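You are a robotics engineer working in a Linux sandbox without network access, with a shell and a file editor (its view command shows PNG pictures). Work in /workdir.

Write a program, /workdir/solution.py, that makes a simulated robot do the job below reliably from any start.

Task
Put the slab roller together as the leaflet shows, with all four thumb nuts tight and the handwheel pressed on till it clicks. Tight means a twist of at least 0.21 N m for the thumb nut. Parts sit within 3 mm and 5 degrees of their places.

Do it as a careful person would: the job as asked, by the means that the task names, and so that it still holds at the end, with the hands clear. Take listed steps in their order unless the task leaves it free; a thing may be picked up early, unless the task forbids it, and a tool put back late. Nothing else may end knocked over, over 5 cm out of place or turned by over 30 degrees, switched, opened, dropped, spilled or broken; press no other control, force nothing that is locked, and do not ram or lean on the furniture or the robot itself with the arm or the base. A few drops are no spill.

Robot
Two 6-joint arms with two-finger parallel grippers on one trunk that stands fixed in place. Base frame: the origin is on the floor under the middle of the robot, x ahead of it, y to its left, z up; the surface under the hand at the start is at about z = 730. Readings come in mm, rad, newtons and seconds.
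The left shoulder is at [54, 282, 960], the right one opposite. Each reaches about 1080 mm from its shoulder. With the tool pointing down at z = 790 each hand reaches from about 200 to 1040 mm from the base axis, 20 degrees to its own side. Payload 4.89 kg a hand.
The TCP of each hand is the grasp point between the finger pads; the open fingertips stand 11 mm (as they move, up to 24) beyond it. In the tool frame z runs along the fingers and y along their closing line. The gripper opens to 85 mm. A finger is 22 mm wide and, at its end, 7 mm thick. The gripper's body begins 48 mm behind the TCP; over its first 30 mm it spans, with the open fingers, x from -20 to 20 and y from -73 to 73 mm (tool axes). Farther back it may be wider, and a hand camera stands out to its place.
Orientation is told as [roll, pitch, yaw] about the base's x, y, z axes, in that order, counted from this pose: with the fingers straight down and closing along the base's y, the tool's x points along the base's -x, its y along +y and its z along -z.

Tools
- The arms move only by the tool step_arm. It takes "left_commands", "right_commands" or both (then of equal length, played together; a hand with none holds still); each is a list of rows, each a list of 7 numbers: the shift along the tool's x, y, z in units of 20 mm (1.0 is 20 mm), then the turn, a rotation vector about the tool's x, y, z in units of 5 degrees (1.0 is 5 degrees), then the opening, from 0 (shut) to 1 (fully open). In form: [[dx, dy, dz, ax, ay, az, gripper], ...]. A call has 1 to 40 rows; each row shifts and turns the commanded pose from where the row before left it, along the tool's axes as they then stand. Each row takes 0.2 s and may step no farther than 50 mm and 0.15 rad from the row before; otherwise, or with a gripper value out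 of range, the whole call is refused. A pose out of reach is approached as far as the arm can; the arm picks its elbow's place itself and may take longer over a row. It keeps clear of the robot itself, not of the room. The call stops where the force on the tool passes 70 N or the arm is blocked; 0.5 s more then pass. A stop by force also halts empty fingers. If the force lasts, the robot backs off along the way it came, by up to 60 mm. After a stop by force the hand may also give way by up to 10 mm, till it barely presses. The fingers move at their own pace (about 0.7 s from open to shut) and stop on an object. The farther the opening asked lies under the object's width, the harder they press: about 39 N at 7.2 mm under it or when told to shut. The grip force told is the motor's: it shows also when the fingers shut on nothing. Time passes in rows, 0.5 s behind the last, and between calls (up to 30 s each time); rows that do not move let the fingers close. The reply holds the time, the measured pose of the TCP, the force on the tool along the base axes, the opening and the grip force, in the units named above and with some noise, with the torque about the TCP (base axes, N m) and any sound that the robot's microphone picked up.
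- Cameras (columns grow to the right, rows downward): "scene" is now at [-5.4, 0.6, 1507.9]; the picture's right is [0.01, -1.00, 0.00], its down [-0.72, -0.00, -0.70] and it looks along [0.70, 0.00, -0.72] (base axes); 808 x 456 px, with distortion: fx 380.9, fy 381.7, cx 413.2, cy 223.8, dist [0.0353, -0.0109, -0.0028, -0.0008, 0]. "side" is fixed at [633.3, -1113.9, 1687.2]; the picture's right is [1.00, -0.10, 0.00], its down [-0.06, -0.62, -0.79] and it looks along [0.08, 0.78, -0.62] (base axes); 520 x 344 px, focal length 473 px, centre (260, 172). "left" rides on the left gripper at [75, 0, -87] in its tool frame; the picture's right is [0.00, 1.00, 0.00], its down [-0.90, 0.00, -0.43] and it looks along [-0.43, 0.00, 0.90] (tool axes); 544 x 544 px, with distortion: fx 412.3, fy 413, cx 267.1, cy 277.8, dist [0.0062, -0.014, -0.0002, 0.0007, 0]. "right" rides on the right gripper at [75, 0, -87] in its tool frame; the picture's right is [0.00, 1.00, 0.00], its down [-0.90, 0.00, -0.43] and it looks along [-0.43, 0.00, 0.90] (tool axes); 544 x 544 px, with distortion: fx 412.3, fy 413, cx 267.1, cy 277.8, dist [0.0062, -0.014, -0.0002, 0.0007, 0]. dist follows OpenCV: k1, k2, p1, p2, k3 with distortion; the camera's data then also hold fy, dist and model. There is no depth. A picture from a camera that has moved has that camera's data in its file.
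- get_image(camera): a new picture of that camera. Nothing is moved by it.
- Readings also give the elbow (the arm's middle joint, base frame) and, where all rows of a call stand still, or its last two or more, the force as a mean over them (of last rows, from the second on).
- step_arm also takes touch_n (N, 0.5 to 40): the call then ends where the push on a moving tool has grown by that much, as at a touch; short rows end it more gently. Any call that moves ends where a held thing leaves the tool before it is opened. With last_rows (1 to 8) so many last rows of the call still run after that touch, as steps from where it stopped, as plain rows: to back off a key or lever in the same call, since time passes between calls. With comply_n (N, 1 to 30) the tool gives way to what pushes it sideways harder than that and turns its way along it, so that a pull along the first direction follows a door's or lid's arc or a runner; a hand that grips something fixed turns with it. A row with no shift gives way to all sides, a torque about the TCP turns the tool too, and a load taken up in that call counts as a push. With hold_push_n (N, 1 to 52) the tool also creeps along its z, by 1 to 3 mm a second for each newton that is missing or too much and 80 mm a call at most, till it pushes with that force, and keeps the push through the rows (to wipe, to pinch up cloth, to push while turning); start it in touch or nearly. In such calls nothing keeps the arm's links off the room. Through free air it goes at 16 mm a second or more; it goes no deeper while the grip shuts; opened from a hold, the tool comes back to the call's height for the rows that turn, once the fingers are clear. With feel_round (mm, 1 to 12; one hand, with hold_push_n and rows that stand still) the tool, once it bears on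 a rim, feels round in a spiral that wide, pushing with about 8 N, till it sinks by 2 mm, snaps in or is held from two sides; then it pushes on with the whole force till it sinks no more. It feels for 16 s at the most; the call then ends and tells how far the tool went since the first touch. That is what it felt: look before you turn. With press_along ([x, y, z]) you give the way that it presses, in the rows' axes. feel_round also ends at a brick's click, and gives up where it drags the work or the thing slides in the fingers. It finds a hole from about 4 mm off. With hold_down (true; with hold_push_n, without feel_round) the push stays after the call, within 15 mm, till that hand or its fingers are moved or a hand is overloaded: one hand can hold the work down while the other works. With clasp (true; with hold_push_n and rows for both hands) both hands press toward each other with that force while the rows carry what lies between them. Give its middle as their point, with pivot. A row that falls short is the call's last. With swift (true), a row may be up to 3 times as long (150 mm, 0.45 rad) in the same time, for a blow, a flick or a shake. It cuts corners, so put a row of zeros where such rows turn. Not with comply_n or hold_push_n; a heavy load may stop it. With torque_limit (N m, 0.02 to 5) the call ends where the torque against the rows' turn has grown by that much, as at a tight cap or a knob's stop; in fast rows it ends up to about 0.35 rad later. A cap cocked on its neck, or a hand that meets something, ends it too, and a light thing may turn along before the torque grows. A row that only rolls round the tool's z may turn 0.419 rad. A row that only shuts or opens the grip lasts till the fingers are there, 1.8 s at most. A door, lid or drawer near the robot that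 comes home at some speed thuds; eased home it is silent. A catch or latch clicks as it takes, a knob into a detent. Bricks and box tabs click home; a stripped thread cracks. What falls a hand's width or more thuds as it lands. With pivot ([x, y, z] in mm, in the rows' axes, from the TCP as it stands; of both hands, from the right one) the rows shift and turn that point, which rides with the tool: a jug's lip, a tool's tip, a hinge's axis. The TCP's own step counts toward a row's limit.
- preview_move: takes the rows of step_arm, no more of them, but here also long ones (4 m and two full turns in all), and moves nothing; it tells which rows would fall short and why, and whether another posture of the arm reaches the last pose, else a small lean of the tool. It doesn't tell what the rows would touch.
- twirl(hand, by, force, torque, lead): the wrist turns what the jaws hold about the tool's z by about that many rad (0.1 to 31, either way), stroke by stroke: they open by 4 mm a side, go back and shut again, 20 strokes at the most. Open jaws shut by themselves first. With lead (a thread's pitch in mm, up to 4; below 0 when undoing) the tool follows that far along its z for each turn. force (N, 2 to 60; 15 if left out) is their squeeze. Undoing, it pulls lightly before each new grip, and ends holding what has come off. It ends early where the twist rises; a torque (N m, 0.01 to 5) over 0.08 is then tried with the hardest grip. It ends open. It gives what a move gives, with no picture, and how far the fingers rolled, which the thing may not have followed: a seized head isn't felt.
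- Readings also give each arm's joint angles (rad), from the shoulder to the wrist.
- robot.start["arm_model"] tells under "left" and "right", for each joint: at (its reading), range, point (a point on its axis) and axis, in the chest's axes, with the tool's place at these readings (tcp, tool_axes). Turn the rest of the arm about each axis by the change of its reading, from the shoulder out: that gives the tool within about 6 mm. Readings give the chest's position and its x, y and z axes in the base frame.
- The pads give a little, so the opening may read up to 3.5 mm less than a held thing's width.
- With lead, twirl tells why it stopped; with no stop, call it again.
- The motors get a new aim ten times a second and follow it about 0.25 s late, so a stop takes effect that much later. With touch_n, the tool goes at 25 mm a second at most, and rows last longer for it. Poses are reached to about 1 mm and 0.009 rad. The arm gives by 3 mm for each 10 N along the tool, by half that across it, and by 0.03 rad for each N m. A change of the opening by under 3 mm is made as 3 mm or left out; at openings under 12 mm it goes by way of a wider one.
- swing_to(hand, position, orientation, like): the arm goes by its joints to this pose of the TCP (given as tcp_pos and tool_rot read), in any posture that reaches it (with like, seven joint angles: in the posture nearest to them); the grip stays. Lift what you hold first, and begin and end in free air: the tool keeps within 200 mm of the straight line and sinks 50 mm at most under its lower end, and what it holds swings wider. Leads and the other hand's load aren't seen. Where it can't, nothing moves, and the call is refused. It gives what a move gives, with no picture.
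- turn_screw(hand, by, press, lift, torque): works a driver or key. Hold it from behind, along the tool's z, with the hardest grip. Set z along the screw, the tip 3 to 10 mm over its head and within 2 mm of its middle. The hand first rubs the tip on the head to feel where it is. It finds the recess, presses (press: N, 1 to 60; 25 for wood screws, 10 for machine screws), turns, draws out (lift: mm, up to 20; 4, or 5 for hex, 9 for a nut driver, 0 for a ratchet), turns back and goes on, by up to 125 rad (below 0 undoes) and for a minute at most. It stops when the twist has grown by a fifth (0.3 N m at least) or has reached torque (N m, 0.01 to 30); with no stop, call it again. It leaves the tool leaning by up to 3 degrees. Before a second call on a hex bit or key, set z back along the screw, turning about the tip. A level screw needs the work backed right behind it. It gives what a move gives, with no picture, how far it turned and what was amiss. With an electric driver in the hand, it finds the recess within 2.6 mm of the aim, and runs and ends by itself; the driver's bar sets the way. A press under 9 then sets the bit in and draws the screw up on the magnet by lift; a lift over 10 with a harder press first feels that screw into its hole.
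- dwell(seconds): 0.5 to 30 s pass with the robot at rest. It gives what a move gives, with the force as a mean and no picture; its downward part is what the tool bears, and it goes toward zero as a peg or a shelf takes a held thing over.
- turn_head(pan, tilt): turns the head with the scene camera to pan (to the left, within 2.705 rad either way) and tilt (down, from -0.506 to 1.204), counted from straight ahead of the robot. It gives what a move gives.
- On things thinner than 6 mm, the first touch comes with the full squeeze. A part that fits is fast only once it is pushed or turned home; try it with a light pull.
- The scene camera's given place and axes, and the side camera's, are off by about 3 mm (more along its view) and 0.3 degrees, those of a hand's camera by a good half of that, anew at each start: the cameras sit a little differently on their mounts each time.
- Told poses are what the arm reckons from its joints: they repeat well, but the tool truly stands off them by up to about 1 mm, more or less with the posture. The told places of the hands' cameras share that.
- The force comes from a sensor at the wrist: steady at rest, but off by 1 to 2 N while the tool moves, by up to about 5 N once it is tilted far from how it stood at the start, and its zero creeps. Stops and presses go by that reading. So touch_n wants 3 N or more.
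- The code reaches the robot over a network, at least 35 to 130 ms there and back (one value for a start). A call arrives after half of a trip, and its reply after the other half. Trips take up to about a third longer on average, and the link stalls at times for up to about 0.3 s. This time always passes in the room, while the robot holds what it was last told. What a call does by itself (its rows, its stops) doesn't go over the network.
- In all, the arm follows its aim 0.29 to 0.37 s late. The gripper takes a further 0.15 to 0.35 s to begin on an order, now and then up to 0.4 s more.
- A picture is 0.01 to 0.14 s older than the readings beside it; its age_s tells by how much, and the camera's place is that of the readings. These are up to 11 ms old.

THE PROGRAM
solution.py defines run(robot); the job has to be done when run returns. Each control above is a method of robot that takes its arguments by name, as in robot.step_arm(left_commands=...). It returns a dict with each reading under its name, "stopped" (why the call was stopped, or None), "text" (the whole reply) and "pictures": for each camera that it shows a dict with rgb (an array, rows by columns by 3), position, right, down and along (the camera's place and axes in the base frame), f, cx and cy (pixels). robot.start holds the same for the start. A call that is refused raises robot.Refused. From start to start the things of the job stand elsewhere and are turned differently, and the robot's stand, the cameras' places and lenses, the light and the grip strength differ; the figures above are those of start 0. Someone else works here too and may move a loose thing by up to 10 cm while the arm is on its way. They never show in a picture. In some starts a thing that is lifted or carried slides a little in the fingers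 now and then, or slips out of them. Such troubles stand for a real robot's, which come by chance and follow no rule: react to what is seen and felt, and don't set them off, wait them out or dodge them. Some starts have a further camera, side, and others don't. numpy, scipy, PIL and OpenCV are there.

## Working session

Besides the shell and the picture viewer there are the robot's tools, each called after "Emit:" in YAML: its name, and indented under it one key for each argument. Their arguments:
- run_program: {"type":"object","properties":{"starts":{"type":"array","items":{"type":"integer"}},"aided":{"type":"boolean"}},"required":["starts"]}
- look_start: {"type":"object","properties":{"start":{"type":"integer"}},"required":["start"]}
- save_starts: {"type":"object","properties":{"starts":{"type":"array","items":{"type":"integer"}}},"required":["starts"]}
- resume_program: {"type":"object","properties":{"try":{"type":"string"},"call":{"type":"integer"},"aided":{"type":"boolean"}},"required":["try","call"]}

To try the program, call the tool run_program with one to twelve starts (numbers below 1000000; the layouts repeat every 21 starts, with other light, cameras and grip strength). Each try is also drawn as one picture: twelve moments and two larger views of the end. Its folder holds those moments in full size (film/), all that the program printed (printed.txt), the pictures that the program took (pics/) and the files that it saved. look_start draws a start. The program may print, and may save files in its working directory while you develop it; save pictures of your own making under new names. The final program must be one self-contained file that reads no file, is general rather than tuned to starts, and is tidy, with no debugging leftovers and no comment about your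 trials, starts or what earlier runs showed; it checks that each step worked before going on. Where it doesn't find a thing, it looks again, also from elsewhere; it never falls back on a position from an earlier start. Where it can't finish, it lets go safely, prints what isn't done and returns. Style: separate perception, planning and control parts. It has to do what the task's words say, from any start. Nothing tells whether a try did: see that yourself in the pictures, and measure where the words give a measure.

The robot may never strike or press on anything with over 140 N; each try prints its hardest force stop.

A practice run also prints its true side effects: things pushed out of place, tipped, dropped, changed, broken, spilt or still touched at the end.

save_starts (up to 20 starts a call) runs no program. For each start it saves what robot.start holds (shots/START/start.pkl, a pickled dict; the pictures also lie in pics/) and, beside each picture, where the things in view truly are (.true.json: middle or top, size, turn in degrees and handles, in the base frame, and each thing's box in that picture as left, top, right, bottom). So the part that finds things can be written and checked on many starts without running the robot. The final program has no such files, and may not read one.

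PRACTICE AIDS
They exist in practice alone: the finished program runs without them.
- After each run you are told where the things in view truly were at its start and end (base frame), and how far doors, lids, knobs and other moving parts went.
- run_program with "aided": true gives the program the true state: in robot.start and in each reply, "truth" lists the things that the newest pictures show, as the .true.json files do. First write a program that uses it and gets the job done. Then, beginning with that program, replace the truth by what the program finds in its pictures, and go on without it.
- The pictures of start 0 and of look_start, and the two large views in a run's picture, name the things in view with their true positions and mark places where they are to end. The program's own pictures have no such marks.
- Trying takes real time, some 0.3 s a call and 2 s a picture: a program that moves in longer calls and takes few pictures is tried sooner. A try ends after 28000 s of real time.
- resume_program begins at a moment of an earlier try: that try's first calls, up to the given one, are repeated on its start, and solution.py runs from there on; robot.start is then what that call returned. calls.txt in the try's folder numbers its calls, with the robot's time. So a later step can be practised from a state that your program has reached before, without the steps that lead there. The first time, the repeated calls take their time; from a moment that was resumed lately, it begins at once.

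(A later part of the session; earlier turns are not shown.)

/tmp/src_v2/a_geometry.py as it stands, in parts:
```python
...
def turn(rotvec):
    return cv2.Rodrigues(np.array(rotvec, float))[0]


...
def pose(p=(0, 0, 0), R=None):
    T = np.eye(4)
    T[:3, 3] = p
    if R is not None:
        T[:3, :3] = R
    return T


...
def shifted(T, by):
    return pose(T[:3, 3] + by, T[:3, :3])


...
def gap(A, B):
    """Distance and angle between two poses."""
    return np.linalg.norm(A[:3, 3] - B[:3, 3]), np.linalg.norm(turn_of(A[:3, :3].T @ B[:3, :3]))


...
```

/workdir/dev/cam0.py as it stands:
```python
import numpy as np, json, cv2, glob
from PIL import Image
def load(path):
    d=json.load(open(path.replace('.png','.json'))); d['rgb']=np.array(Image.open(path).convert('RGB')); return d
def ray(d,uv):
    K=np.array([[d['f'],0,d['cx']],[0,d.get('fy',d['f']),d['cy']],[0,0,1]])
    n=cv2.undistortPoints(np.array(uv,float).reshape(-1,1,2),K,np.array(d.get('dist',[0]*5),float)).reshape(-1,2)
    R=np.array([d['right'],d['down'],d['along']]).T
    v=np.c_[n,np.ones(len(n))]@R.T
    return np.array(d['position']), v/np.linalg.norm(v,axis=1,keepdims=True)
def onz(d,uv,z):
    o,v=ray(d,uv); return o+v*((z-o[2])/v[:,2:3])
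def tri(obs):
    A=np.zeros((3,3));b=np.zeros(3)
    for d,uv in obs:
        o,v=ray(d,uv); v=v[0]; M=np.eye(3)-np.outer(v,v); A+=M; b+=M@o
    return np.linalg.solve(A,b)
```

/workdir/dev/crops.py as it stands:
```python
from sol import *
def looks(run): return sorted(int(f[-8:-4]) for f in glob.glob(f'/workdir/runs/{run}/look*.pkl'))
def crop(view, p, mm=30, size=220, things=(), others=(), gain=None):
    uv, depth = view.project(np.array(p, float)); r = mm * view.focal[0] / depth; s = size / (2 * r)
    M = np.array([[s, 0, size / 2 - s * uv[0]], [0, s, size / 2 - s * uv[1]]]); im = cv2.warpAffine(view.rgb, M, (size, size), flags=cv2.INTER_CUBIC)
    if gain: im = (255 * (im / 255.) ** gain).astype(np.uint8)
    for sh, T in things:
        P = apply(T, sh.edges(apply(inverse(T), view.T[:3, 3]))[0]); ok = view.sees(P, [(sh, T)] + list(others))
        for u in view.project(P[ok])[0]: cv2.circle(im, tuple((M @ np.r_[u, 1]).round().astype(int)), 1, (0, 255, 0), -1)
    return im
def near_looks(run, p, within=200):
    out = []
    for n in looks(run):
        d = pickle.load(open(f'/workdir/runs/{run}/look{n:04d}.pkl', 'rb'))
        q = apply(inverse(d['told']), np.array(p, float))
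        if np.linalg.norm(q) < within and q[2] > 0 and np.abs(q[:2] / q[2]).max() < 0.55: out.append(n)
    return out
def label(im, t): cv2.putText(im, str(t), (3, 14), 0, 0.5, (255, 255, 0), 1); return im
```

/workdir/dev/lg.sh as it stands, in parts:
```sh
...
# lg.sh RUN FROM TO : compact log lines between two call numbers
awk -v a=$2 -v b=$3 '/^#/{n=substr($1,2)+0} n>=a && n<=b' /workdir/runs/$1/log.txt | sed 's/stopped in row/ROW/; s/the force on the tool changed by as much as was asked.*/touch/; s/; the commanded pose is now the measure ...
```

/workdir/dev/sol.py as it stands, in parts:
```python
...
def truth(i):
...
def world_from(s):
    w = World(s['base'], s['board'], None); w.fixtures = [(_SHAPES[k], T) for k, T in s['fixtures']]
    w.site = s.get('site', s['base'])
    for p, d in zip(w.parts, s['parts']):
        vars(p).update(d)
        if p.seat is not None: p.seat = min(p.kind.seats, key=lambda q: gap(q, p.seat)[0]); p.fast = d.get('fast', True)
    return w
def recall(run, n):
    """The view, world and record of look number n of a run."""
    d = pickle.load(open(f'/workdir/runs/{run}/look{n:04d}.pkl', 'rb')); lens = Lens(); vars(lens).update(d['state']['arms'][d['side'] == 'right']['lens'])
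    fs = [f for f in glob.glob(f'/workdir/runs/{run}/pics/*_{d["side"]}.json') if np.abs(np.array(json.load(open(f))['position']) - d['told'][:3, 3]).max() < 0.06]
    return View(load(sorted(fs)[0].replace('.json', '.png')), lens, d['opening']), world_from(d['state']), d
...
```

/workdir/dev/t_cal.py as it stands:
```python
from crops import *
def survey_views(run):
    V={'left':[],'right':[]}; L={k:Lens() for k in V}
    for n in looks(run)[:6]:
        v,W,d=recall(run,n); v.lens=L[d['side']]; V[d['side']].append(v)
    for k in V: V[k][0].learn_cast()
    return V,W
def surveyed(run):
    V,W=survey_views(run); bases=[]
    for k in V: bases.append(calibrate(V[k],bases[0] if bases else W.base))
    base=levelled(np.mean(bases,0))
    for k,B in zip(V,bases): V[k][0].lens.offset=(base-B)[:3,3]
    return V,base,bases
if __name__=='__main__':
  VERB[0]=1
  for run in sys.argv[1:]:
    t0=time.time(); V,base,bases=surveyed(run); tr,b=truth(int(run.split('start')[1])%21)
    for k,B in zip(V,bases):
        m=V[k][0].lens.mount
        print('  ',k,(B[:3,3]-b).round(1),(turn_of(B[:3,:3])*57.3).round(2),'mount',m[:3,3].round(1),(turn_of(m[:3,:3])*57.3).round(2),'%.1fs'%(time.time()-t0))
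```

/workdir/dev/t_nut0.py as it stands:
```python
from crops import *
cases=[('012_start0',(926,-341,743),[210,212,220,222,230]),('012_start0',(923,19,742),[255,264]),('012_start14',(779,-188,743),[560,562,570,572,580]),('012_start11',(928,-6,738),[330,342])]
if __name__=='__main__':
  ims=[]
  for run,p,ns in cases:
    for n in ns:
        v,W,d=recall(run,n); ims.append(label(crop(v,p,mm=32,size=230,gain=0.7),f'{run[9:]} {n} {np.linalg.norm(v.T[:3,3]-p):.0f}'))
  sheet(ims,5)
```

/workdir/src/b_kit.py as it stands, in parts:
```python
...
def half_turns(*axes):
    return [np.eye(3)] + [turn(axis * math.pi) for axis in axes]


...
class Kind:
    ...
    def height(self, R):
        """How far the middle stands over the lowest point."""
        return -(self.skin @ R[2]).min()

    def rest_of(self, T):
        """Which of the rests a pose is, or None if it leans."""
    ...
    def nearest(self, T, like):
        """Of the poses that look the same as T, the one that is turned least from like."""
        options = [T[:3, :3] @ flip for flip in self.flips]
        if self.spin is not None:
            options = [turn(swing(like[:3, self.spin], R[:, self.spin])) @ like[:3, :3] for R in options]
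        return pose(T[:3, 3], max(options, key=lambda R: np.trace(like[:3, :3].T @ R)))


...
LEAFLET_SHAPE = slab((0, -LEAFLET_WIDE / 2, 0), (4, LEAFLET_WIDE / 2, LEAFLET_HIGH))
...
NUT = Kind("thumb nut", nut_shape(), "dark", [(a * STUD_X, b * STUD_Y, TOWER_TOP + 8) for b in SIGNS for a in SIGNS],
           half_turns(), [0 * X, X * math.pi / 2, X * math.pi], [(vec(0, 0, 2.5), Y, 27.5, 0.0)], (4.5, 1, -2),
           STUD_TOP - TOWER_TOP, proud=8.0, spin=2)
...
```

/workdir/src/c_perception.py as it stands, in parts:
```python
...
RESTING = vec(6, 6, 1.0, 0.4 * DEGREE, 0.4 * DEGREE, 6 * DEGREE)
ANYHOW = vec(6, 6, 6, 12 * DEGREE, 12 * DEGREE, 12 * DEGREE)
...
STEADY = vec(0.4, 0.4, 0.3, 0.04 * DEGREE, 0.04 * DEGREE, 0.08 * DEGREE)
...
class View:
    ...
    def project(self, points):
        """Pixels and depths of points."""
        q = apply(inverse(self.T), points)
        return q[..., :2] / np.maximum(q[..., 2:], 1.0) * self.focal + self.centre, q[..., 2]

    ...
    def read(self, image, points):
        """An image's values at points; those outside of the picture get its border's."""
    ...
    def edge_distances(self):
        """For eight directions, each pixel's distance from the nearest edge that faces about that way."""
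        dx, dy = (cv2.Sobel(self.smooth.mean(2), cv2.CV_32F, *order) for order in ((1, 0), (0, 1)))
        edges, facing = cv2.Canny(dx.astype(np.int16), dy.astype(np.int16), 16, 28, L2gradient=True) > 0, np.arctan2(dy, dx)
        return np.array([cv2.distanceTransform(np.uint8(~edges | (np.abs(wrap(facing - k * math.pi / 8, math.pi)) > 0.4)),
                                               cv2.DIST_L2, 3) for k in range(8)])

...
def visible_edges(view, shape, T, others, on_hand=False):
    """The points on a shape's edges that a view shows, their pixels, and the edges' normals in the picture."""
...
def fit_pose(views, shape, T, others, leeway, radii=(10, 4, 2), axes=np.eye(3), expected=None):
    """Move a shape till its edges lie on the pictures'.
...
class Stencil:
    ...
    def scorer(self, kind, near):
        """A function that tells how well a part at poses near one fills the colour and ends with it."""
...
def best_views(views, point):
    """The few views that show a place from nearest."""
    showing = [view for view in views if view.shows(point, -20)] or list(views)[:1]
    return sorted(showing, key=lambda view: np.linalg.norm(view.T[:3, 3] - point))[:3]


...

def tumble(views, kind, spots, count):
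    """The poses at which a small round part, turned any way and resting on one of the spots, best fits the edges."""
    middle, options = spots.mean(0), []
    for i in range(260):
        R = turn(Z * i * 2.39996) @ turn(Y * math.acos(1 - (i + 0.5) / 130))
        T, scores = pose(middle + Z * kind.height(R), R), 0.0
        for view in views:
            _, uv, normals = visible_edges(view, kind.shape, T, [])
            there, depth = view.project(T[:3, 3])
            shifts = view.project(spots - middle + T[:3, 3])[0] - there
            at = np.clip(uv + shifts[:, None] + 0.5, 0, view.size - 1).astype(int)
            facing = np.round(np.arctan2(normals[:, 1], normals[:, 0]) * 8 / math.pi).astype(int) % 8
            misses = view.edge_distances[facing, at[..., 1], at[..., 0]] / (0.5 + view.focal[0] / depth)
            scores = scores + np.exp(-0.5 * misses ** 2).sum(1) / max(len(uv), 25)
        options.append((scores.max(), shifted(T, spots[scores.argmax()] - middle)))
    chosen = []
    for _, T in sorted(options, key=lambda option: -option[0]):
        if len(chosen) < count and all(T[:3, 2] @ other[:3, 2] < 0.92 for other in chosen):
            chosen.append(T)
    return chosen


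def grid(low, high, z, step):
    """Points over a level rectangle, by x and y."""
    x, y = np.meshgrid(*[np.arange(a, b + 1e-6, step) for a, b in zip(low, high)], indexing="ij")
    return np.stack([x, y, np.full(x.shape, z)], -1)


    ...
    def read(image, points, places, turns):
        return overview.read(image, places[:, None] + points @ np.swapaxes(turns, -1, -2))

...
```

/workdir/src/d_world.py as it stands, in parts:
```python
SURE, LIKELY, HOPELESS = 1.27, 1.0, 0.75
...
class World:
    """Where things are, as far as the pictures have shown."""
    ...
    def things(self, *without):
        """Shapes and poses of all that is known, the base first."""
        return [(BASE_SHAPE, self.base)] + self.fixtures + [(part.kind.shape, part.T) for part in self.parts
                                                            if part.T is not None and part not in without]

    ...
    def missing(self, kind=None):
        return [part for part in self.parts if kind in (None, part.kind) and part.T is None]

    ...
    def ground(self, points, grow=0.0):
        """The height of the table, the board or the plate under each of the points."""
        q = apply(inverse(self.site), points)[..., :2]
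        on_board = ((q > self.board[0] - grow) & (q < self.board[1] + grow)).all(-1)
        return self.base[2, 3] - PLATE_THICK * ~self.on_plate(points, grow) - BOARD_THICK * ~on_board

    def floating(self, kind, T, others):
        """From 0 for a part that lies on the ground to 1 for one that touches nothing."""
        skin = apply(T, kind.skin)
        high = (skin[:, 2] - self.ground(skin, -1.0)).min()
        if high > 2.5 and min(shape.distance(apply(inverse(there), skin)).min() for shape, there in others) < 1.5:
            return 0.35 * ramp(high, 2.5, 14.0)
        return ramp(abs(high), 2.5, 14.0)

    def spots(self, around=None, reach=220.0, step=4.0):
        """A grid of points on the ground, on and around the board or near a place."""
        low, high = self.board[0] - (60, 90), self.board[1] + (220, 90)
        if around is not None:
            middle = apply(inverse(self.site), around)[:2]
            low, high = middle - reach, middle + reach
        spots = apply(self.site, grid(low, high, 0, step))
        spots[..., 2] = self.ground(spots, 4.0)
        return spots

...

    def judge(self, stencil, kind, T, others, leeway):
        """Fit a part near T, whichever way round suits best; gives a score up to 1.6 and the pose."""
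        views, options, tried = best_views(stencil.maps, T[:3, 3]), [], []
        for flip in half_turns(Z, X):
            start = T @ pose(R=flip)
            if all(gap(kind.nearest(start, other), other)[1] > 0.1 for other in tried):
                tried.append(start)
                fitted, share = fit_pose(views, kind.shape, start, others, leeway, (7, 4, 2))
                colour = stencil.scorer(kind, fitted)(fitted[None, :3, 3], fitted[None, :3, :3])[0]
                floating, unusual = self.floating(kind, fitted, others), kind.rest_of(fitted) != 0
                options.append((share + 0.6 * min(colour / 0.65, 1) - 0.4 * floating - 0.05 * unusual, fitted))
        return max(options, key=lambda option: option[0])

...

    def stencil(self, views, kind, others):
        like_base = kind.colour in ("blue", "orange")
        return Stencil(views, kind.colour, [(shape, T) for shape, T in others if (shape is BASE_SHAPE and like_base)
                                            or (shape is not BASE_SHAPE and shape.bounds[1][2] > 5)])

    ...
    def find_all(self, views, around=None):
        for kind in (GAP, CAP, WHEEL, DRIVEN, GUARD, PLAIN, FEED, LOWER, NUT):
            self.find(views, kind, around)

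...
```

View /tmp/m.png

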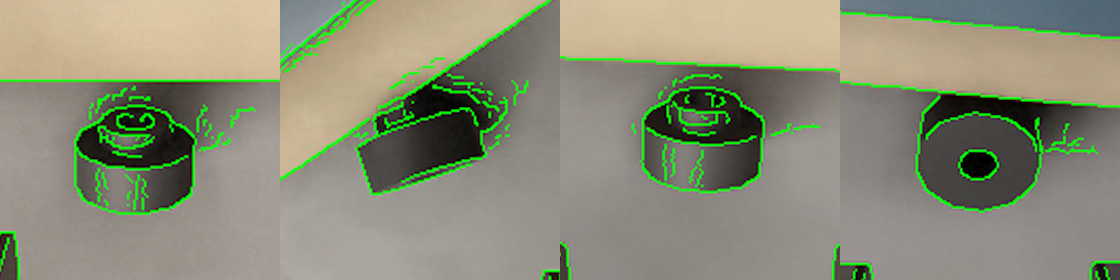

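```bash
cd /workdir; python - <<'E'
p='src/c_perception.py'; s=open(p).read()
a=s.index("def tumble("); b=s.index("def grid(low")
s=s[:a]+'''def support(views, shape, T, shifts, slack):
    """For each shift of a shape, how many of its edge points lie within about slack mm of a like edge."""
    total = 0.0
    for view in views:
        _, uv, normals = visible_edges(view, shape, T, [])
        there, depth = view.project(T[:3, 3])
        at = np.clip(uv + (view.project(T[:3, 3] + shifts)[0] - there)[:, None] + 0.5, 0, view.size - 1).astype(int)
        facing = np.round(np.arctan2(normals[:, 1], normals[:, 0]) * 8 / math.pi).astype(int) % 8
        misses = view.edge_distances[facing, at[..., 1], at[..., 0]] / (0.5 + slack * view.focal[0] / depth)
        total = total + (np.exp(-0.5 * misses ** 2) - 0.35).sum(1)
    return total


def tumble(views, kind, spots, others):
    """The pose of a small round part that may be turned any way and rests on one of the spots."""
    middle, options, starts = spots.mean(0), [], []
    for i in range(260):
        R = turn(Z * i * 2.39996) @ turn(Y * math.acos(1 - (i + 0.5) / 130))
        T = pose(middle + Z * kind.height(R), R)
        scores = support(views, kind.shape, T, spots - middle, 1.0)
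        options.append((scores.max(), shifted(T, spots[scores.argmax()] - middle)))
    for _, T in sorted(options, key=lambda option: -option[0]):
        if len(starts) < 6 and all(T[:3, 2] @ other[:3, 2] < 0.95 for other in starts):
            starts.append(T)
    fitted = [fit_pose(views, kind.shape, T, others, ANYHOW * (1, 1, 0.1, 1, 1, 1), (4, 2))[0] for T in starts]
    return max(fitted, key=lambda T: support(views, kind.shape, T, np.zeros((1, 3)), 0.3))


'''+s[b:]
open(p,'w').write(s)
p='src/d_world.py'; s=open(p).read()
a=s.index("    def judge("); b=s.index("    def stencil(")
s=s[:a]+'''    def rate(self, stencil, kind, T, others, leeway, radii=(7, 4, 2)):
        """Fit a part near T; gives a score up to 1.6 and the pose."""
        T, share = fit_pose(best_views(stencil.maps, T[:3, 3]), kind.shape, T, others, leeway, radii)
        colour = stencil.scorer(kind, T)(T[None, :3, 3], T[None, :3, :3])[0] / (0.5 if kind is NUT else 0.65)
        return share + 0.6 * min(colour, 1) - 0.4 * self.floating(kind, T, others) - 0.05 * (kind.rest_of(T) != 0), T

    def judge(self, stencil, kind, T, others, leeway):
        """As rate, whichever way round the part suits best."""
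        starts = []
        for flip in half_turns(Z, X):
            if all(gap(kind.nearest(T @ pose(R=flip), other), other)[1] > 0.1 for other in starts):
                starts.append(T @ pose(R=flip))
        return max((self.rate(stencil, kind, start, others, leeway) for start in starts), key=lambda option: option[0])

    def examine(self, stencil, kind, T, others):
        """As judge, but where the fit is doubtful it also tries places and leanings nearby."""
        score, T = self.judge(stencil, kind, T, others, RESTING)
        if kind is NUT and score > HOPELESS - 0.15 and (score < SURE + 0.05 or kind.rest_of(T) != 0):
            spots = self.spots(T[:3, 3], 12.0, 1.5).reshape(-1, 3)
            spots = np.vstack([spots * (1, 1, 0) + Z * level for level in np.unique(spots[:, 2])])
            return self.rate(stencil, kind, tumble(best_views(stencil.maps, T[:3, 3]), kind, spots, others), others,
                             STEADY, (2,))
        for start in [shifted(T, sign * 9 * T[:3, np.ptp(kind.skin, axis=0).argmax()]) for sign in (0, -1, 1)]:
            if HOPELESS < score < SURE:
                score, T = max((score, T), self.judge(stencil, kind, start, others, ANYHOW), key=lambda option: option[0])
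        return score, T

'''+s[b:]
open(p,'w').write(s)
E
cd dev; cat > t_nut1.py <<'E'
from t_nut0 import *
ims=[]
for run,p,ns in cases:
    for group in [[n] for n in ns if n!=580]+[list(g) for g in zip(ns,ns[1:]) if 580 not in g]:
        R=[recall(run,n) for n in group]; V=[r[0] for r in R]; W=R[0][1]
        part=min([q for q in W.parts if q.kind is NUT and q.T is not None],key=lambda q:np.linalg.norm(q.T[:3,3]-p)); others=W.things(part)
        t0=time.time(); sc,T=W.examine(W.stencil(V,NUT,others),NUT,part.T,others)
        print(run,group,'%.2f'%sc,T[:3,3].round(1),T[:3,2].round(2),'%.1fs'%(time.time()-t0))
E
python t_nut1.py
cat > t_survey.py <<'E'
from t_cal import *
for run in sys.argv[1:]:
    V,base,bases=surveyed(run); tr,b=truth(int(run.split('start')[1])%21); views=V['left']+V['right']
    s=pickle.load(open(sorted(glob.glob(f'/workdir/runs/{run}/state*.pkl'))[0],'rb'))
    W=World(base,s['board'],None); W.fixtures=[f for f in world_from(s).fixtures if f[0] is LEAFLET_SHAPE]; t0=time.time(); VERB[0]=int(os.environ.get('V',0)); W.find_all(views); VERB[0]=0
    print(run,'%.0fs'%(time.time()-t0),'missing',[p.kind.name for p in W.missing()])
    for p in W.parts:
        if p.T is None: continue
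        c=[(np.linalg.norm(T[:3,3]-p.T[:3,3]),t) for k,T,t in tr if k is p.kind]
        if c:
            d,t=min(c,key=lambda o:o[0])
            if d>2.2 or (p.kind is NUT and (t['tilt'] or p.T[2,2]<0.99)): print('   ',p.kind.name,p.T[:3,3].round(1),p.T[:3,2].round(2),'off %.1f'%d,'tilt',t.get('tilt'))
E
python t_survey.py 012_start0 012_start11 012_start12 012_start14
```

```text
012_start0 [210] 1.38 [ 928.1 -341.9  744.1] [ 1.   -0.02 -0.01] 1.0s
012_start0 [212] 1.42 [ 928.6 -341.1  744.1] [ 1.   -0.01 -0.01] 0.9s
012_start0 [220] 1.38 [ 929.9 -342.4  743.9] [ 1.   -0.04  0.06] 1.2s
012_start0 [222] 1.41 [ 928.5 -342.2  744.2] [ 1.   -0.02 -0.01] 1.2s
012_start0 [230] 1.06 [ 932.5 -342.5  743.9] [-1.    0.01  0.09] 1.2s
012_start0 [210, 212] 1.42 [ 929.1 -342.1  743. ] [ 1.   -0.02 -0.01] 1.7s
012_start0 [212, 220] 1.41 [ 929.2 -342.1  743.1] [ 1.   -0.02  0.01] 1.6s
012_start0 [220, 222] 1.46 [ 929.  -342.2  743. ] [ 1.   -0.01 -0.02] 2.4s
012_start0 [222, 230] 1.42 [ 928.8 -342.3  743.7] [ 1.   -0.02 -0.01] 2.4s
012_start0 [255] 1.26 [921.8  19.3 743. ] [ 0.86 -0.16  0.49] 1.1s
012_start0 [264] 1.18 [921.   17.9 743.3] [ 0.87 -0.1   0.48] 1.3s
012_start0 [255, 264] 1.21 [921.9  18.8 742.5] [ 0.86 -0.14  0.49] 2.8s
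012_start14 [560] 1.18 [ 781.4 -187.7  743.1] [-1.   -0.    0.01] 1.2s
012_start14 [562] 0.96 [ 782.  -186.9  743.2] [-1.   -0.01  0.01] 1.2s
012_start14 [570] 1.31 [ 776.7 -187.5  743.8] [ 1.  0. -0.] 0.8s
012_start14 [572] 1.20 [ 776.  -187.3  743.7] [ 0.99  0.01 -0.13] 0.9s
012_start14 [560, 562] 1.35 [ 777.7 -187.3  741.9] [ 1.    0.   -0.01] 1.6s
012_start14 [562, 570] 1.27 [ 777.4 -187.3  742.5] [ 1.    0.   -0.01] 2.5s
012_start14 [570, 572] 1.13 [ 775.9 -187.4  743.6] [ 0.99  0.01 -0.11] 1.8s
012_start11 [330] 1.47 [928.6  -6.4 738.1] [0. 0. 1.] 0.0s
012_start11 [342] 1.47 [928.8  -6.7 738.2] [ 0. -0.  1.] 0.1s
012_start11 [330, 342] 1.44 [928.8  -6.5 738. ] [ 0. -0.  1.] 0.1s
012_start0 16s missing []
    thumb nut [ 929.  -342.7  743. ] [ 1.   -0.01 -0.01] off 137.4 tilt 0
    thumb nut [923.1  18.3 741.7] [ 0.83 -0.11  0.54] off 0.8 tilt 57
012_start11 11s missing []
    thumb nut [ 929.1 -308.3  743.6] [-0.79  0.61 -0.  ] off 6.1 tilt 90
    thumb nut [ 812.7 -244.2  750. ] [ 0. -0.  1.] off 73.6 tilt 0
012_start12 5s missing []
    thumb nut [1005.2 -249.5  738.7] [ 0. -0.  1.] off 80.4 tilt 0
012_start14 19s missing []
    thumb nut [ 774.4 -275.4  741.4] [0.75 0.08 0.66] off 0.8 tilt 49
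    thumb nut [ 778.3 -188.6  742.9] [ 1.    0.   -0.01] off 0.9 tilt 90
    thumb nut [ 672.2 -301.1  749.7] [0. 0. 1.] off 105.4 tilt 49
```

```bash
cd /workdir; python - <<'E'
p='src/c_perception.py'; s=open(p).read()
s=s.replace('''        if len(starts) < 6 and all(T[:3, 2] @ other[:3, 2] < 0.95 for other in starts):
            starts.append(T)
''','''        if len(starts) < 8 and all(abs(T[:3, 2] @ other[:3, 2]) < 0.95 for other in starts):
            starts += [T, T @ pose(2 * kind.pinches[0][0], turn(X * math.pi))]
''')
open(p,'w').write(s)
E
cd dev; python t_nut1.py | awk '{printf "%s | ", $0} NR%2==0{print ""}' | sed 's/012_start//g; s/  */ /g'; python t_survey.py 012_start0 012_start11  012_start14; python -c "
from sol import *
for i in (0,10,11,14,15):
    tr,b=truth(i); print(i,b,[ (t['centre'],t['tilt'],t.get('yaw')) for k,T,t in tr if k is NUT])"
```

```text
0 [210] 1.38 [ 928.1 -341.9 744.1] [ 1. -0.02 -0.01] 0.9s | 0 [212] 1.42 [ 928.6 -341.1 744.1] [ 1. -0.01 -0.01] 0.6s | 
0 [220] 1.38 [ 929.9 -342.4 743.9] [ 1. -0.04 0.06] 0.8s | 0 [222] 1.41 [ 928.5 -342.2 744.2] [ 1. -0.02 -0.01] 0.8s | 
0 [230] 0.68 [ 924.5 -342. 755.5] [ 1. -0.03 0.01] 0.8s | 0 [210, 212] 1.42 [ 929.1 -342.1 743. ] [ 1. -0.02 -0.01] 1.3s | 
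0 [212, 220] 1.41 [ 929.2 -342.1 743.1] [ 1. -0.02 0.01] 1.2s | 0 [220, 222] 1.46 [ 929. -342.2 743. ] [ 1. -0.01 -0.02] 1.6s | 
0 [222, 230] 1.42 [ 928.8 -342.3 743.7] [ 1. -0.02 -0.01] 1.5s | 0 [255] 1.26 [921.8 19.3 743. ] [ 0.86 -0.16 0.49] 0.8s | 
0 [264] 1.18 [921. 17.9 743.3] [ 0.87 -0.1 0.48] 0.8s | 0 [255, 264] 1.21 [921.9 18.8 742.5] [ 0.86 -0.14 0.49] 1.8s | 
14 [560] 1.04 [ 779.1 -186.5 740.4] [-0.37 -0.31 0.88] 0.8s | 14 [562] 0.76 [ 770.2 -180.8 743.1] [0.92 0.11 0.38] 0.8s | 
14 [570] 1.31 [ 776.7 -187.5 743.8] [ 1. 0. -0.] 0.6s | 14 [572] 1.20 [ 776. -187.3 743.7] [ 0.99 0.01 -0.13] 0.6s | 
14 [560, 562] 1.35 [ 777.7 -187.3 741.9] [ 1. 0. -0.01] 1.2s | 14 [562, 570] 1.27 [ 777.4 -187.3 742.5] [ 1. 0. -0.01] 1.9s | 
14 [570, 572] 1.13 [ 775.9 -187.4 743.6] [ 0.99 0.01 -0.11] 1.2s | 11 [330] 1.47 [928.6 -6.4 738.1] [0. 0. 1.] 0.1s | 
11 [342] 1.47 [928.8 -6.7 738.2] [ 0. -0. 1.] 0.1s | 11 [330, 342] 1.44 [928.8 -6.5 738. ] [ 0. -0. 1.] 0.1s | 
012_start0 12s missing []
    thumb nut [ 928.8 -342.6  743.2] [ 1.    0.01 -0.01] off 137.1 tilt 0
    thumb nut [922.9  18.3 742.2] [ 0.83 -0.12  0.54] off 0.8 tilt 57
012_start11 11s missing []
    thumb nut [ 929.  -308.3  743.6] [-0.79  0.62  0.  ] off 6.0 tilt 90
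    thumb nut [ 812.7 -244.2  750. ] [ 0. -0.  1.] off 73.6 tilt 0
012_start14 18s missing []
    thumb nut [ 774.4 -275.4  741.4] [0.75 0.08 0.66] off 0.8 tilt 49
    thumb nut [ 778.3 -188.6  742.9] [ 1.    0.   -0.01] off 0.9 tilt 90
    thumb nut [ 672.2 -301.1  749.7] [0. 0. 1.] off 105.4 tilt 49
0 [758.  -37.3 756. ] [([808.0, -215.0, 750.0], 0, 90.0), ([799.0, -299.0, 750.0], 0, 57.0), ([923.0, 19.0, 742.0], 57, 70.0)]
10 [658.  -87.3 756. ] [([823.0, 5.0, 742.0], 51, 74.0), ([717.0, -381.0, 750.0], 0, 75.0), ([810.0, -234.0, 750.0], 0, -33.0)]
11 [758.   12.7 756. ] [([928.0, -6.0, 738.0], 0, -50.0), ([924.0, -305.0, 744.0], 90, 53.0), ([805.0, -171.0, 750.0], 0, 146.0)]
14 [608.   12.7 756. ] [([799.0, 5.0, 738.0], 0, -27.0), ([774.0, -275.0, 742.0], 49, -26.0), ([779.0, -188.0, 743.0], 90, -90.0)]
15 [658.  -87.3 756. ] [([802.0, -260.0, 750.0], 0, 132.0), ([829.0, -366.0, 743.0], 90, -61.0), ([839.0, -124.0, 738.0], 0, -85.0)]
```

```bash
cd /workdir/dev; cat > t_nut3.py <<'E'
from t_nut0 import *
import sol
for run,p,n,true in [('012_start0',(926,-341,743),230,(928.8,-342.3,743.7)),('012_start14',(779,-188,743),560,(777,-187.4,743.5)),('012_start14',(779,-188,743),562,(777,-187.4,743.5))]:
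    v,W,d=recall(run,n); V=[v]
    part=min([q for q in W.parts if q.kind is NUT and q.T is not None],key=lambda q:np.linalg.norm(q.T[:3,3]-p)); others=W.things(part); st=W.stencil(V,NUT,others)
    sc,T=W.judge(st,NUT,part.T,others,RESTING); print(n,'prior',part.T[:3,3].round(1),'judged',T[:3,3].round(1))
    G=pose(true,turn(Y*math.pi/2)); G2=fit_pose(V,NUT.shape,G,others,ANYHOW*(1,1,0.1,1,1,1),(4,2))[0]; z=np.zeros((1,3))
    print('  true',support(V,NUT.shape,G,z,1.0),support(V,NUT.shape,G2,z,0.3),len(visible_edges(v,NUT.shape,G,[])[0]))
    spots=W.spots(T[:3,3],12.0,1.5).reshape(-1,3); spots=np.vstack([spots*(1,1,0)+Z*l for l in np.unique(spots[:,2])]); middle=spots.mean(0); options=[]
    for i in range(260):
        R = turn(Z * i * 2.39996) @ turn(Y * math.acos(1 - (i + 0.5) / 130))
        T = pose(middle + Z * NUT.height(R), R)
        scores = support(V, NUT.shape, T, spots - middle, 1.0)
        options.append((scores.max(), shifted(T, spots[scores.argmax()] - middle)))
    for s,T in sorted(options,key=lambda o:-o[0])[:10]:
        F=fit_pose(V,NUT.shape,T,others,ANYHOW*(1,1,0.1,1,1,1),(4,2))[0]
        print('    %.1f'%s,T[:3,3].round(),T[:3,2].round(2),len(visible_edges(v,NUT.shape,T,[])[0]),'->',F[:3,3].round(),F[:3,2].round(2),support(V,NUT.shape,F,z,0.3))
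E
python t_nut3.py | sed 's/  */ /g'
```

```text
230 prior [ 926.2 -342.2 739.3] judged [ 927.1 -342.4 739.1]
 true [49.91] [40.45] 87
 41.6 [ 924. -342. 756.] [ 0.99 -0.11 0.05] 88 -> [ 924. -342. 756.] [ 1. -0.03 0.01] [14.31]
 40.4 [ 929. -342. 744.] [ 0.99 0.02 -0.11] 88 -> [ 929. -342. 744.] [ 1. -0.02 -0. ] [41.13]
 31.7 [ 921. -342. 757.] [ 0.93 -0.06 -0.37] 93 -> [ 921. -342. 757.] [ 0.91 -0.01 -0.42] [-0.44]
 30.8 [ 933. -342. 744.] [-1. -0.06 0.02] 79 -> [ 933. -342. 744.] [-1. 0.01 0.09] [20.21]
 29.4 [ 927. -341. 745.] [ 0.95 0.15 -0.27] 90 -> [ 927. -341. 745.] [ 0.94 0.17 -0.31] [6.65]
 29.1 [ 927. -342. 756.] [ 0.95 -0.03 0.31] 74 -> [ 928. -343. 756.] [ 0.91 -0.02 0.4 ] [7.19]
 29.0 [ 930. -342. 744.] [0.98 0.1 0.15] 84 -> [ 929. -342. 744.] [ 1. -0.02 -0. ] [40.95]
 28.2 [ 927. -342. 756.] [-0.98 0.07 0.18] 75 -> [ 927. -342. 756.] [-0.99 0.02 0.11] [0.55]
 28.0 [ 927. -342. 746.] [ 0.84 0.06 -0.53] 93 -> [ 926. -342. 746.] [ 0.84 -0.04 -0.54] [6.2]
 27.3 [ 927. -342. 745.] [ 0.96 -0.19 -0.21] 89 -> [ 927. -342. 745.] [ 0.99 -0.03 -0.1 ] [27.29]
560 prior [ 777.4 -187.4 742.1] judged [ 776.8 -187.7 742.4]
 true [34.64] [28.46] 92
 36.9 [ 765. -192. 756.] [ 0.99 0.02 -0.11] 93 -> [ 763. -192. 756.] [ 0.98 0.04 -0.18] [2.29]
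 32.6 [ 766. -192. 755.] [ 0.99 -0.11 0.05] 89 -> [ 766. -192. 755.] [ 1. -0.05 -0.03] [-1.32]
 29.6 [ 777. -188. 743.] [0.98 0.1 0.15] 90 -> [ 776. -188. 743.] [ 1. 0.01 -0.01] [27.07]
 28.3 [ 772. -188. 745.] [ 0.95 0.15 -0.27] 93 -> [ 773. -188. 745.] [ 0.98 0.06 -0.17] [13.36]
 28.2 [ 766. -192. 757.] [ 0.86 0.25 -0.43] 92 -> [ 766. -193. 757.] [ 0.85 0.1 -0.51] [1.1]
 26.8 [ 766. -192. 757.] [ 0.84 0.06 -0.53] 92 -> [ 766. -192. 757.] [ 0.84 0.19 -0.5 ] [1.26]
 26.2 [ 775. -188. 743.] [ 0.97 0.23 -0.01] 93 -> [ 776. -188. 743.] [ 1. 0.01 -0.02] [29.06]
 26.1 [ 772. -191. 744.] [ 0.96 -0.19 -0.21] 93 -> [ 773. -190. 744.] [ 0.98 -0.11 -0.17] [4.76]
 25.5 [ 781. -188. 743.] [-1. -0.06 0.02] 70 -> [ 781. -188. 743.] [-1. -0. 0.01] [17.57]
 24.3 [ 778. -186. 740.] [-0.35 -0.41 0.84] 69 -> [ 779. -187. 740.] [-0.37 -0.31 0.88] [10.44]
562 prior [ 777.4 -187.4 742.1] judged [ 775.7 -185.8 742.5]
 true [43.17] [31.03] 88
 32.8 [ 771. -184. 756.] [ 0.99 0.02 -0.11] 87 -> [ 771. -184. 756.] [ 1. 0.01 -0.09] [-3.56]
 32.8 [ 777. -187. 743.] [ 0.99 -0.11 0.05] 87 -> [ 777. -187. 743.] [ 1. 0. -0.01] [34.17]
 27.2 [ 773. -184. 755.] [0.98 0.1 0.15] 80 -> [ 773. -184. 755.] [1. 0.02 0.02] [6.79]
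 25.9 [ 782. -187. 743.] [-1. -0.06 0.02] 81 -> [ 782. -187. 743.] [-1. -0.01 0.01] [14.92]
 25.6 [ 770. -181. 743.] [0.9 0.17 0.41] 71 -> [ 770. -181. 743.] [0.92 0.11 0.38] [14.24]
 25.1 [ 770. -181. 743.] [ 0.95 -0.03 0.31] 70 -> [ 769. -181. 743.] [0.95 0.02 0.3 ] [21.48]
 23.7 [ 765. -184. 757.] [-0.91 -0.1 -0.4 ] 73 -> [ 765. -185. 757.] [-0.94 -0. -0.34] [11.31]
 21.5 [ 777. -186. 743.] [ 0.97 0.23 -0.01] 88 -> [ 777. -187. 743.] [ 1. 0.01 -0.01] [33.55]
 20.8 [ 776. -187. 744.] [ 0.96 -0.19 -0.21] 89 -> [ 776. -187. 744.] [ 1. -0. -0.03] [28.98]
 20.1 [ 764. -178. 755.] [0.92 0.3 0.25] 75 -> [ 763. -178. 755.] [0.92 0.28 0.26] [-1.19]
```

```bash
cd /workdir; python - <<'E'
p='src/c_perception.py'; s=open(p).read()
a=s.index("    for _, T in sorted(options, key=lambda option: -option[0]):\n        if len(starts) < 8"); b=s.index("    return max(fitted, key")
s=s[:a]+'''    fitted = [fit_pose(views, kind.shape, T, others, ANYHOW * (1, 1, 0.1, 1, 1, 1), (4, 2))[0]
              for _, T in sorted(options, key=lambda option: -option[0])[:14]]
'''+s[b:]
s=s.replace("middle, options, starts = spots.mean(0), [], []","middle, options = spots.mean(0), []")
open(p,'w').write(s)
p='src/d_world.py'; s=open(p).read()
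s=s.replace('''            spots = self.spots(T[:3, 3], 12.0, 1.5).reshape(-1, 3)
            spots = np.vstack([spots * (1, 1, 0) + Z * level for level in np.unique(spots[:, 2])])
''','''            spots = np.vstack([self.spots(T[:3, 3], 12.0, 1.5, grow).reshape(-1, 3) for grow in (-5.0, 2.0)])
''')
s=s.replace("def spots(self, around=None, reach=220.0, step=4.0):","def spots(self, around=None, reach=220.0, step=4.0, grow=4.0):").replace("spots[..., 2] = self.ground(spots, 4.0)","spots[..., 2] = self.ground(spots, grow)")
open(p,'w').write(s)
E
cd dev; python t_nut1.py | awk '{printf "%s | ", $0} NR%2==0{print ""}' | sed 's/012_start//g; s/  */ /g'; python t_survey.py 012_start0 012_start11  012_start14
```

```text
0 [210] 1.36 [ 928.5 -342. 743.6] [ 1. -0.02 -0.01] 1.5s | 0 [212] 1.42 [ 928.6 -341.1 744.1] [ 1. -0.01 -0.01] 1.4s | 
0 [220] 1.51 [ 929.1 -342.6 744.4] [ 1. -0.02 -0.01] 1.1s | 0 [222] 1.37 [ 928.7 -342.2 743.6] [ 1. -0.02 -0.02] 1.3s | 
0 [230] 1.41 [ 928.8 -342.4 744.2] [ 1. -0.02 -0. ] 1.2s | 0 [210, 212] 1.42 [ 929.1 -342.1 743. ] [ 1. -0.02 -0.01] 2.4s | 
0 [212, 220] 1.42 [ 929.1 -342.1 743. ] [ 1. -0.02 -0.01] 2.5s | 0 [220, 222] 1.48 [ 929.1 -342.2 743. ] [ 1. -0.02 -0.01] 2.6s | 
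0 [222, 230] 1.41 [ 929. -342.3 743.5] [ 1. -0.02 -0.01] 2.3s | 0 [255] 1.21 [923. 18.5 742.5] [ 0.83 -0.12 0.55] 1.2s | 
0 [264] 1.27 [922.4 18.7 742.4] [ 0.83 -0.12 0.54] 1.3s | 0 [255, 264] 1.18 [922.3 18.8 742.4] [ 0.84 -0.14 0.52] 2.6s | 
14 [560] 1.36 [ 776.3 -187.8 743.2] [ 1. 0.01 -0.02] 1.2s | 14 [562] 1.27 [ 777.2 -186.9 743.2] [ 1. 0. -0.01] 1.1s | 
14 [570] 1.29 [ 777. -187.5 743.2] [ 1. -0. -0.] 1.2s | 14 [572] 1.20 [ 776. -187.3 743.7] [ 0.99 0.01 -0.13] 1.4s | 
14 [560, 562] 1.31 [ 777.7 -187.3 741.9] [ 1. 0. -0.01] 2.2s | 14 [562, 570] 1.30 [ 777.5 -187.3 742.2] [ 1. -0. -0.01] 2.6s | 
14 [570, 572] 1.29 [ 777.2 -187.4 742.7] [1. 0. 0.] 1.9s | 11 [330] 1.47 [928.6 -6.4 738.1] [0. 0. 1.] 0.0s | 
11 [342] 1.47 [928.8 -6.7 738.2] [ 0. -0. 1.] 0.1s | 11 [330, 342] 1.44 [928.8 -6.5 738. ] [ 0. -0. 1.] 0.1s | 
012_start0 13s missing []
    thumb nut [ 929.  -342.7  743. ] [ 1.   -0.01 -0.01] off 137.4 tilt 0
    thumb nut [922.9  18.3 742.2] [ 0.83 -0.12  0.54] off 0.8 tilt 57
012_start11 11s missing []
    thumb nut [ 929.  -308.3  743.9] [-0.79  0.62 -0.01] off 6.0 tilt 90
    thumb nut [ 812.7 -244.2  750. ] [ 0. -0.  1.] off 73.6 tilt 0
012_start14 21s missing []
    thumb nut [ 774.3 -275.3  741.6] [0.75 0.08 0.66] off 0.6 tilt 49
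    thumb nut [ 778.3 -188.6  742.7] [ 1.    0.   -0.01] off 0.9 tilt 90
    thumb nut [ 672.2 -301.1  749.7] [0. 0. 1.] off 105.4 tilt 49
```

```bash
cd /workdir; grep -n "PLAN\|TROUBLE" runs/012_start12/log.txt | sed 's/ real.*//' | cut -c1-170 | tail -32; sed -n 1,30p dev/t_find.py
```

```text
53:PLAN lower bearing block seat left c4.6 g1.1 w22.0 take 0.3 l15 o14 put 2.2 l15 s22 from [825. 195. 759.]
65:    TROUBLE the lower bearing block has left the fingers
80:PLAN lower bearing block seat left c4.4 g1.1 w22.0 take 0.4 l15 o14 put 2.2 l15 s22 from [711. 263. 759.]
106:PLAN lower bearing block REST left c16.1 g0.0 w22.0 take 1.8 l30 o14 put 13.3 l60 s0 from [896. 201. 759.]
125:PLAN lower bearing block REST left c10.1 g1.6 w22.0 take 1.2 l30 o14 put 6.5 l60 s0 from [823. 205. 793.]
140:    TROUBLE a move was stopped (stopped in row 5 (left hand): the force on the tool changed by as much as was asked; the commanded pose now lies on the row's line, as
157:PLAN lower bearing block REST left c10.2 g0.0 w22.0 take 0.1 l0 o14 put 9.3 l0 s0 from [825. 204. 794.]
176:PLAN lower bearing block REST left c10.2 g0.0 w22.0 take 0.0 l0 o14 put 9.3 l0 s0 from [898. 205. 794.]
195:PLAN lower bearing block REST left c10.1 g0.0 w22.0 take 0.0 l0 o14 put 9.3 l0 s0 from [838. 204. 793.]
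214:PLAN lower bearing block REST left c10.2 g0.0 w22.0 take 0.0 l0 o14 put 9.3 l0 s0 from [898. 204. 793.]
233:PLAN lower bearing block REST left c10.1 g0.0 w22.0 take 0.0 l0 o14 put 9.3 l0 s0 from [838. 204. 794.]
252:PLAN lower bearing block REST left c10.2 g0.0 w22.0 take 0.0 l0 o14 put 9.3 l0 s0 from [898. 204. 793.]
271:PLAN lower bearing block REST left c10.1 g0.0 w22.0 take 0.0 l0 o14 put 9.3 l0 s0 from [838. 205. 793.]
290:PLAN lower bearing block REST left c10.2 g0.0 w22.0 take 0.0 l0 o14 put 9.3 l0 s0 from [898. 204. 793.]
309:PLAN lower bearing block REST left c10.1 g0.0 w22.0 take 0.0 l0 o14 put 9.3 l0 s0 from [838. 204. 793.]
328:PLAN lower bearing block REST left c10.2 g0.0 w22.0 take 0.0 l0 o14 put 9.3 l0 s0 from [898. 206. 793.]
347:PLAN lower bearing block REST left c10.1 g0.0 w22.0 take 0.0 l0 o14 put 9.3 l0 s0 from [838. 205. 794.]
366:PLAN lower bearing block REST left c10.2 g0.0 w22.0 take 0.0 l0 o14 put 9.3 l0 s0 from [898. 206. 793.]
from sol import *
def survey(run):
    fs=sorted(glob.glob(f'/workdir/runs/{run}/pics/*.png')); L={k:Lens() for k in('scene','left','right')}; V={k:[] for k in L}
    for f in fs:
        k=f[:-4].split('_')[-1]
        if k in L and not os.path.basename(f).startswith('000'): V[k].append(View(load(f),L[k],None if k=='scene' else 85.))
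    for k in V: V[k][0].learn_cast()
    Bs=[]
    for k in('left','right'):
        B=find_base(V[k]); B,sh=calibrate(V[k],B,[]); Bs.append(B)
    B=pose((Bs[0][:3,3]+Bs[1][:3,3])/2,turn(Z*heading(Bs[0][:3,0]+Bs[1][:3,0])))
    for k,b in zip(('left','right'),Bs): L[k].offset=B[:3,3]-b[:3,3]
    sc=V['scene'][0]; L['scene'].offset=B[:3,3]-find_base([sc])[:3,3]
    hv=V['left']+V['right']; bd=find_board(sc,hv,B,[(BASE_SHAPE,B)])
    return World(B,bd,find_leaflet(sc,B,bd)),hv,sc,Bs
if __name__=='__main__':
  VERB[0]=int(os.environ.get('V',0)); ims=[]
  for run in sys.argv[1:]:
    t0=time.time(); W,hv,sc,Bs=survey(run); tr,b=truth(int(run.split('start')[1])%21); t1=time.time()
    W.find_all(hv)
    print(run,[(B[:3,3]-b).round(2) for B in Bs],[np.degrees(turn_of(B[:3,:3])).round(2) for B in Bs],W.board.ravel(),'%.1f %.1f'%(t1-t0,time.time()-t1))
    o=[]
    for p in W.parts:
        if p.T is None: o.append(p.kind.name+' MISSING'); continue
        c=[(np.linalg.norm(T[:3,3]-p.T[:3,3]),T) for k,T,t in tr if k is p.kind]
        if not c or min(x[0] for x in c)>15: o.append(f'{p.kind.name[:5]} at {(p.T[:3,3]-b).round()} axis {p.T[:3,p.kind.spin or 0]}'); continue
        d,T=min(c,key=lambda x:x[0]); o.append(f'{p.kind.name[:3]} {d:.1f}/{np.degrees(gap(p.kind.nearest(p.T,T),T)[1]):.1f}')
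    print('  ',' | '.join(o))
    ims+=[draw(v,W.things(),W.things()) for v in hv]
  sheet(ims[:6],3)
```

```bash
cd /workdir; sed -n 106,157p runs/012_start12/log.txt | sed 's/stopped in row/ROW/; s/the force on the tool changed by as much as was asked.*/touch/; s/; the commanded pose is now the measured one//; s/e\[0. 0. 0.\] r\[0. 0. 0.\] //; s/  */ /g; s/\[ /[/g' | grep -v "review\|find " | cut -c1-200; ls runs/012_start12/film
```

```text
PLAN lower bearing block REST left c16.1 g0.0 w22.0 take 1.8 l30 o14 put 13.3 l60 s0 from [896. 201. 759.] real 136 cpu 25
#50 112.2 l [911.5 228.1 836.2] e[-0.6 -0.1 -1. ] r[-0.1 0.2 0.2] F[-0.2 -0.8 0.1] o30.3/30 
#51 113.6 l [911.4 228.1 836.1] e[-0.5 -0.1 -0.8] r[-0.1 0.1 0.1] F[-0.2 -0.9 0.6] o36.3/36 
#52 look left bias [-0.58 1.11 1.27]
 close look lower bearing block 1.46 [-0.71 0.04 0.35 0.17 -0.15 -0.05]
#53 116.1 l [879.6 228.3 837.3] e[-0.4 0.1 -0. ] r[-0.2 -0. -0.1] F[-1.1 -1.4 -0.4] o36.3/36 
#54 look left bias [-0.43 0.82 0.35]
 close look lower bearing block 1.42 [-0.6 0.11 0.24 -0.14 -0.21 0.03]
#55 118.9 l [907.3 223.2 807.5] e[-0.2 -0.1 -0.4] r[-0.2 0.2 0.1] F[-0.4 -1.5 0.6] o36.3/36 
#56 119.8 l [907.2 223.1 807. ] e[-0.3 -0.2 -0.9] r[-0.1 0.1 0.2] F[0. -1.1 0.9] o36.3/36 
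#57 122.0 l [899.4 208.2 776.9] e[-0.1 0.2 -1.3] r[-0.1 0.1 0.1] F[0.4 -1. 0.9] o36.3/36 {'touch_n': 6} 
#58 123.6 l [899.4 208.2 777. ] e[-0. 0.1 -0.8] r[-0.1 0. 0.1] F[0. -0.9 1.2] o21.9/0 
#59 125.1 l [899.2 208.3 802.7] e[-0.2 0.2 0.1] r[-0.1 0. 0. ] F[-0.4 -1.1 -1.1] o21.9/0 
#60 131.4 l [823.3 223.1 852.4] e[0.1 0.6 -0.2] r[0.2 0.1 -0.3] F[-0.9 -2.4 -1.5] o21.9/0 
#61 133.5 l [823.2 223. 820.2] e[0. 0.5 -0.1] r[0.3 0.1 0.1] F[-1.2 -2.6 -1.3] o21.9/0 {'touch_n': 9} 
#62 135.7 l [823.2 222.6 800.2] e[0. -0. 0.9] r[0.2 0.1 0.1] F[-0.6 -2.8 0.4] o21.9/0 {'touch_n': 4} ROW 5 (left hand): touch
#63 137.1 l [823.2 222.6 800.1] e[0. -0. -0.1] r[0.2 0.1 0.1] F[-0.7 -2.2 0. ] o30.0/30 
#64 138.8 l [823.1 281.2 834.3] e[0. -0.2 -0.1] r[0.1 0. 0.1] F[-0.4 -2.2 -0.5] o30.3/30 
STATE 64
PLAN lower bearing block REST left c10.1 g1.6 w22.0 take 1.2 l30 o14 put 6.5 l60 s0 from [823. 205. 793.] real 184 cpu 42
#65 159.5 l [823. 155. 890.1] e[-0.5 0.9 -0.9] r[-0. -0.3 -0.3] F[1.2 1.6 0.6] o30.0/30 
#66 161.6 l [823. 155.1 891. ] e[-0.4 0.7 0.3] r[-0.1 -0.2 -0.2] F[0.9 1.3 -0.1] o36.3/36 
#67 look left bias [-0.29 0.76 1.13]
 close look lower bearing block 1.44 [-0.2 -0.37 0.64 -0.31 -0.04 1.56]
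#68 163.8 l [830.7 192.1 895.2] e[-0.2 -0. 0.6] r[-0.2 0. 0.2] F[0.3 0. 0. ] o36.3/36 
#69 look left bias [-0.05 0.77 1.15]
 close look lower bearing block 1.44 [0.22 -0.32 0.35 -0.37 -0.02 0.3 ]
#70 166.3 l [823.4 170.6 863. ] e[-0.4 -0.3 -0.1] r[0. 0. 0.1] F[1.1 0.9 0.4] o36.3/36 
#71 167.3 l [823.3 171.1 863.1] e[-0.5 0.2 0. ] r[0. 0. 0.2] F[0.9 1.3 1.1] o36.0/36 
#72 169.4 l [823.8 187.9 832.9] e[-0.2 -0.4 0.2] r[0. 0. 0.2] F[1.1 0.5 0.3] o36.0/36 {'touch_n': 6} 
#73 171.0 l [823.8 187.9 833. ] e[-0.1 -0.2 0.3] r[0. 0. 0.1] F[1.3 0.4 0.3] o21.9/0 
#74 172.6 l [824.4 188.2 857.8] e[0.5 0.1 -0. ] r[0. 0. 0.1] F[0.7 1. -1.7] o21.9/0 
#75 176.7 l [639.7 -122.1 1019.3] e[-1.3 0.7 -1. ] r[0.2 0.3 -0.2] F[-1.8 -1.2 -2.2] o21.9/0 
#76 185.9 l [640.4 -121.7 820.2] e[-0.6 1.1 24.9] r[-0.6 -0.2 -0.2] F[-2. -1.5 -2.6] o21.9/0 {'touch_n': 9} ROW 5 (left hand): touch
 TROUBLE a move was stopped (ROW 5 (left hand): touch
#77 190.2 l [822.9 188.7 1021.5] e[-0.7 0.3 1.3] r[-0.1 0.1 -0.2] F[0.8 1.1 -1.4] o21.9/0 
#78 197.7 l [824.7 188.8 853. ] e[1.1 0.4 0.3] r[-0.1 -0.1 -0.2] F[1.8 1.3 -0.5] o21.9/0 {'touch_n': 9} 
#79 199.4 l [824.7 188. 833.7] e[0.7 -0.5 1.9] r[-0.1 -0.1 -0.1] F[0.9 1.1 3.1] o21.9/0 {'touch_n': 4} 
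#80 200.8 l [824.5 188. 831.6] e[0.3 -0.3 -0.8] r[-0. -0. -0.1] F[0.9 1.4 0.3] o36.3/36 
#81 202.6 l [825. 154.2 890.7] e[0.5 -0.3 -0.4] r[-0. -0. -0.1] F[1. 1.1 -0.5] o36.3/36 
#82 206.0 l [560.8 -122. 1000.2] e[0.4 -0.3 -0.6] r[0.2 -0. -0.1] F[0.1 0.5 0.2] o36.3/36 
#83 207.8 l [560.8 -122.1 1000.1] e[0.3 -0.3 -0.5] r[0.1 -0. -0.1] F[-0.2 0.4 0. ] o85.2/85 
#84 look left bias [-0.55 1.15 1.34]
#85 210.6 l [612.4 -46.4 1000.5] e[-0.5 0.2 -0.2] r[-0.1 0.2 -0. ] F[-0.4 -0.4 -0.1] o85.2/85 
#86 look left bias [-0.58 0.99 1.02]
 base 0.88 [0.62 -0.24 0.43 0. -0. -0.04]
PLAN lower bearing block REST left c10.2 g0.0 w22.0 take 0.1 l0 o14 put 9.3 l0 s0 from [825. 204. 794.] real 296 cpu 67
00_0s.png
01_18s.png
02_49s.png
03_77s.png
04_112s.png
05_139s.png
06_198s.png
07_251s.png
08_315s.png
09_396s.png
10_465s.png
11_556s.png
```

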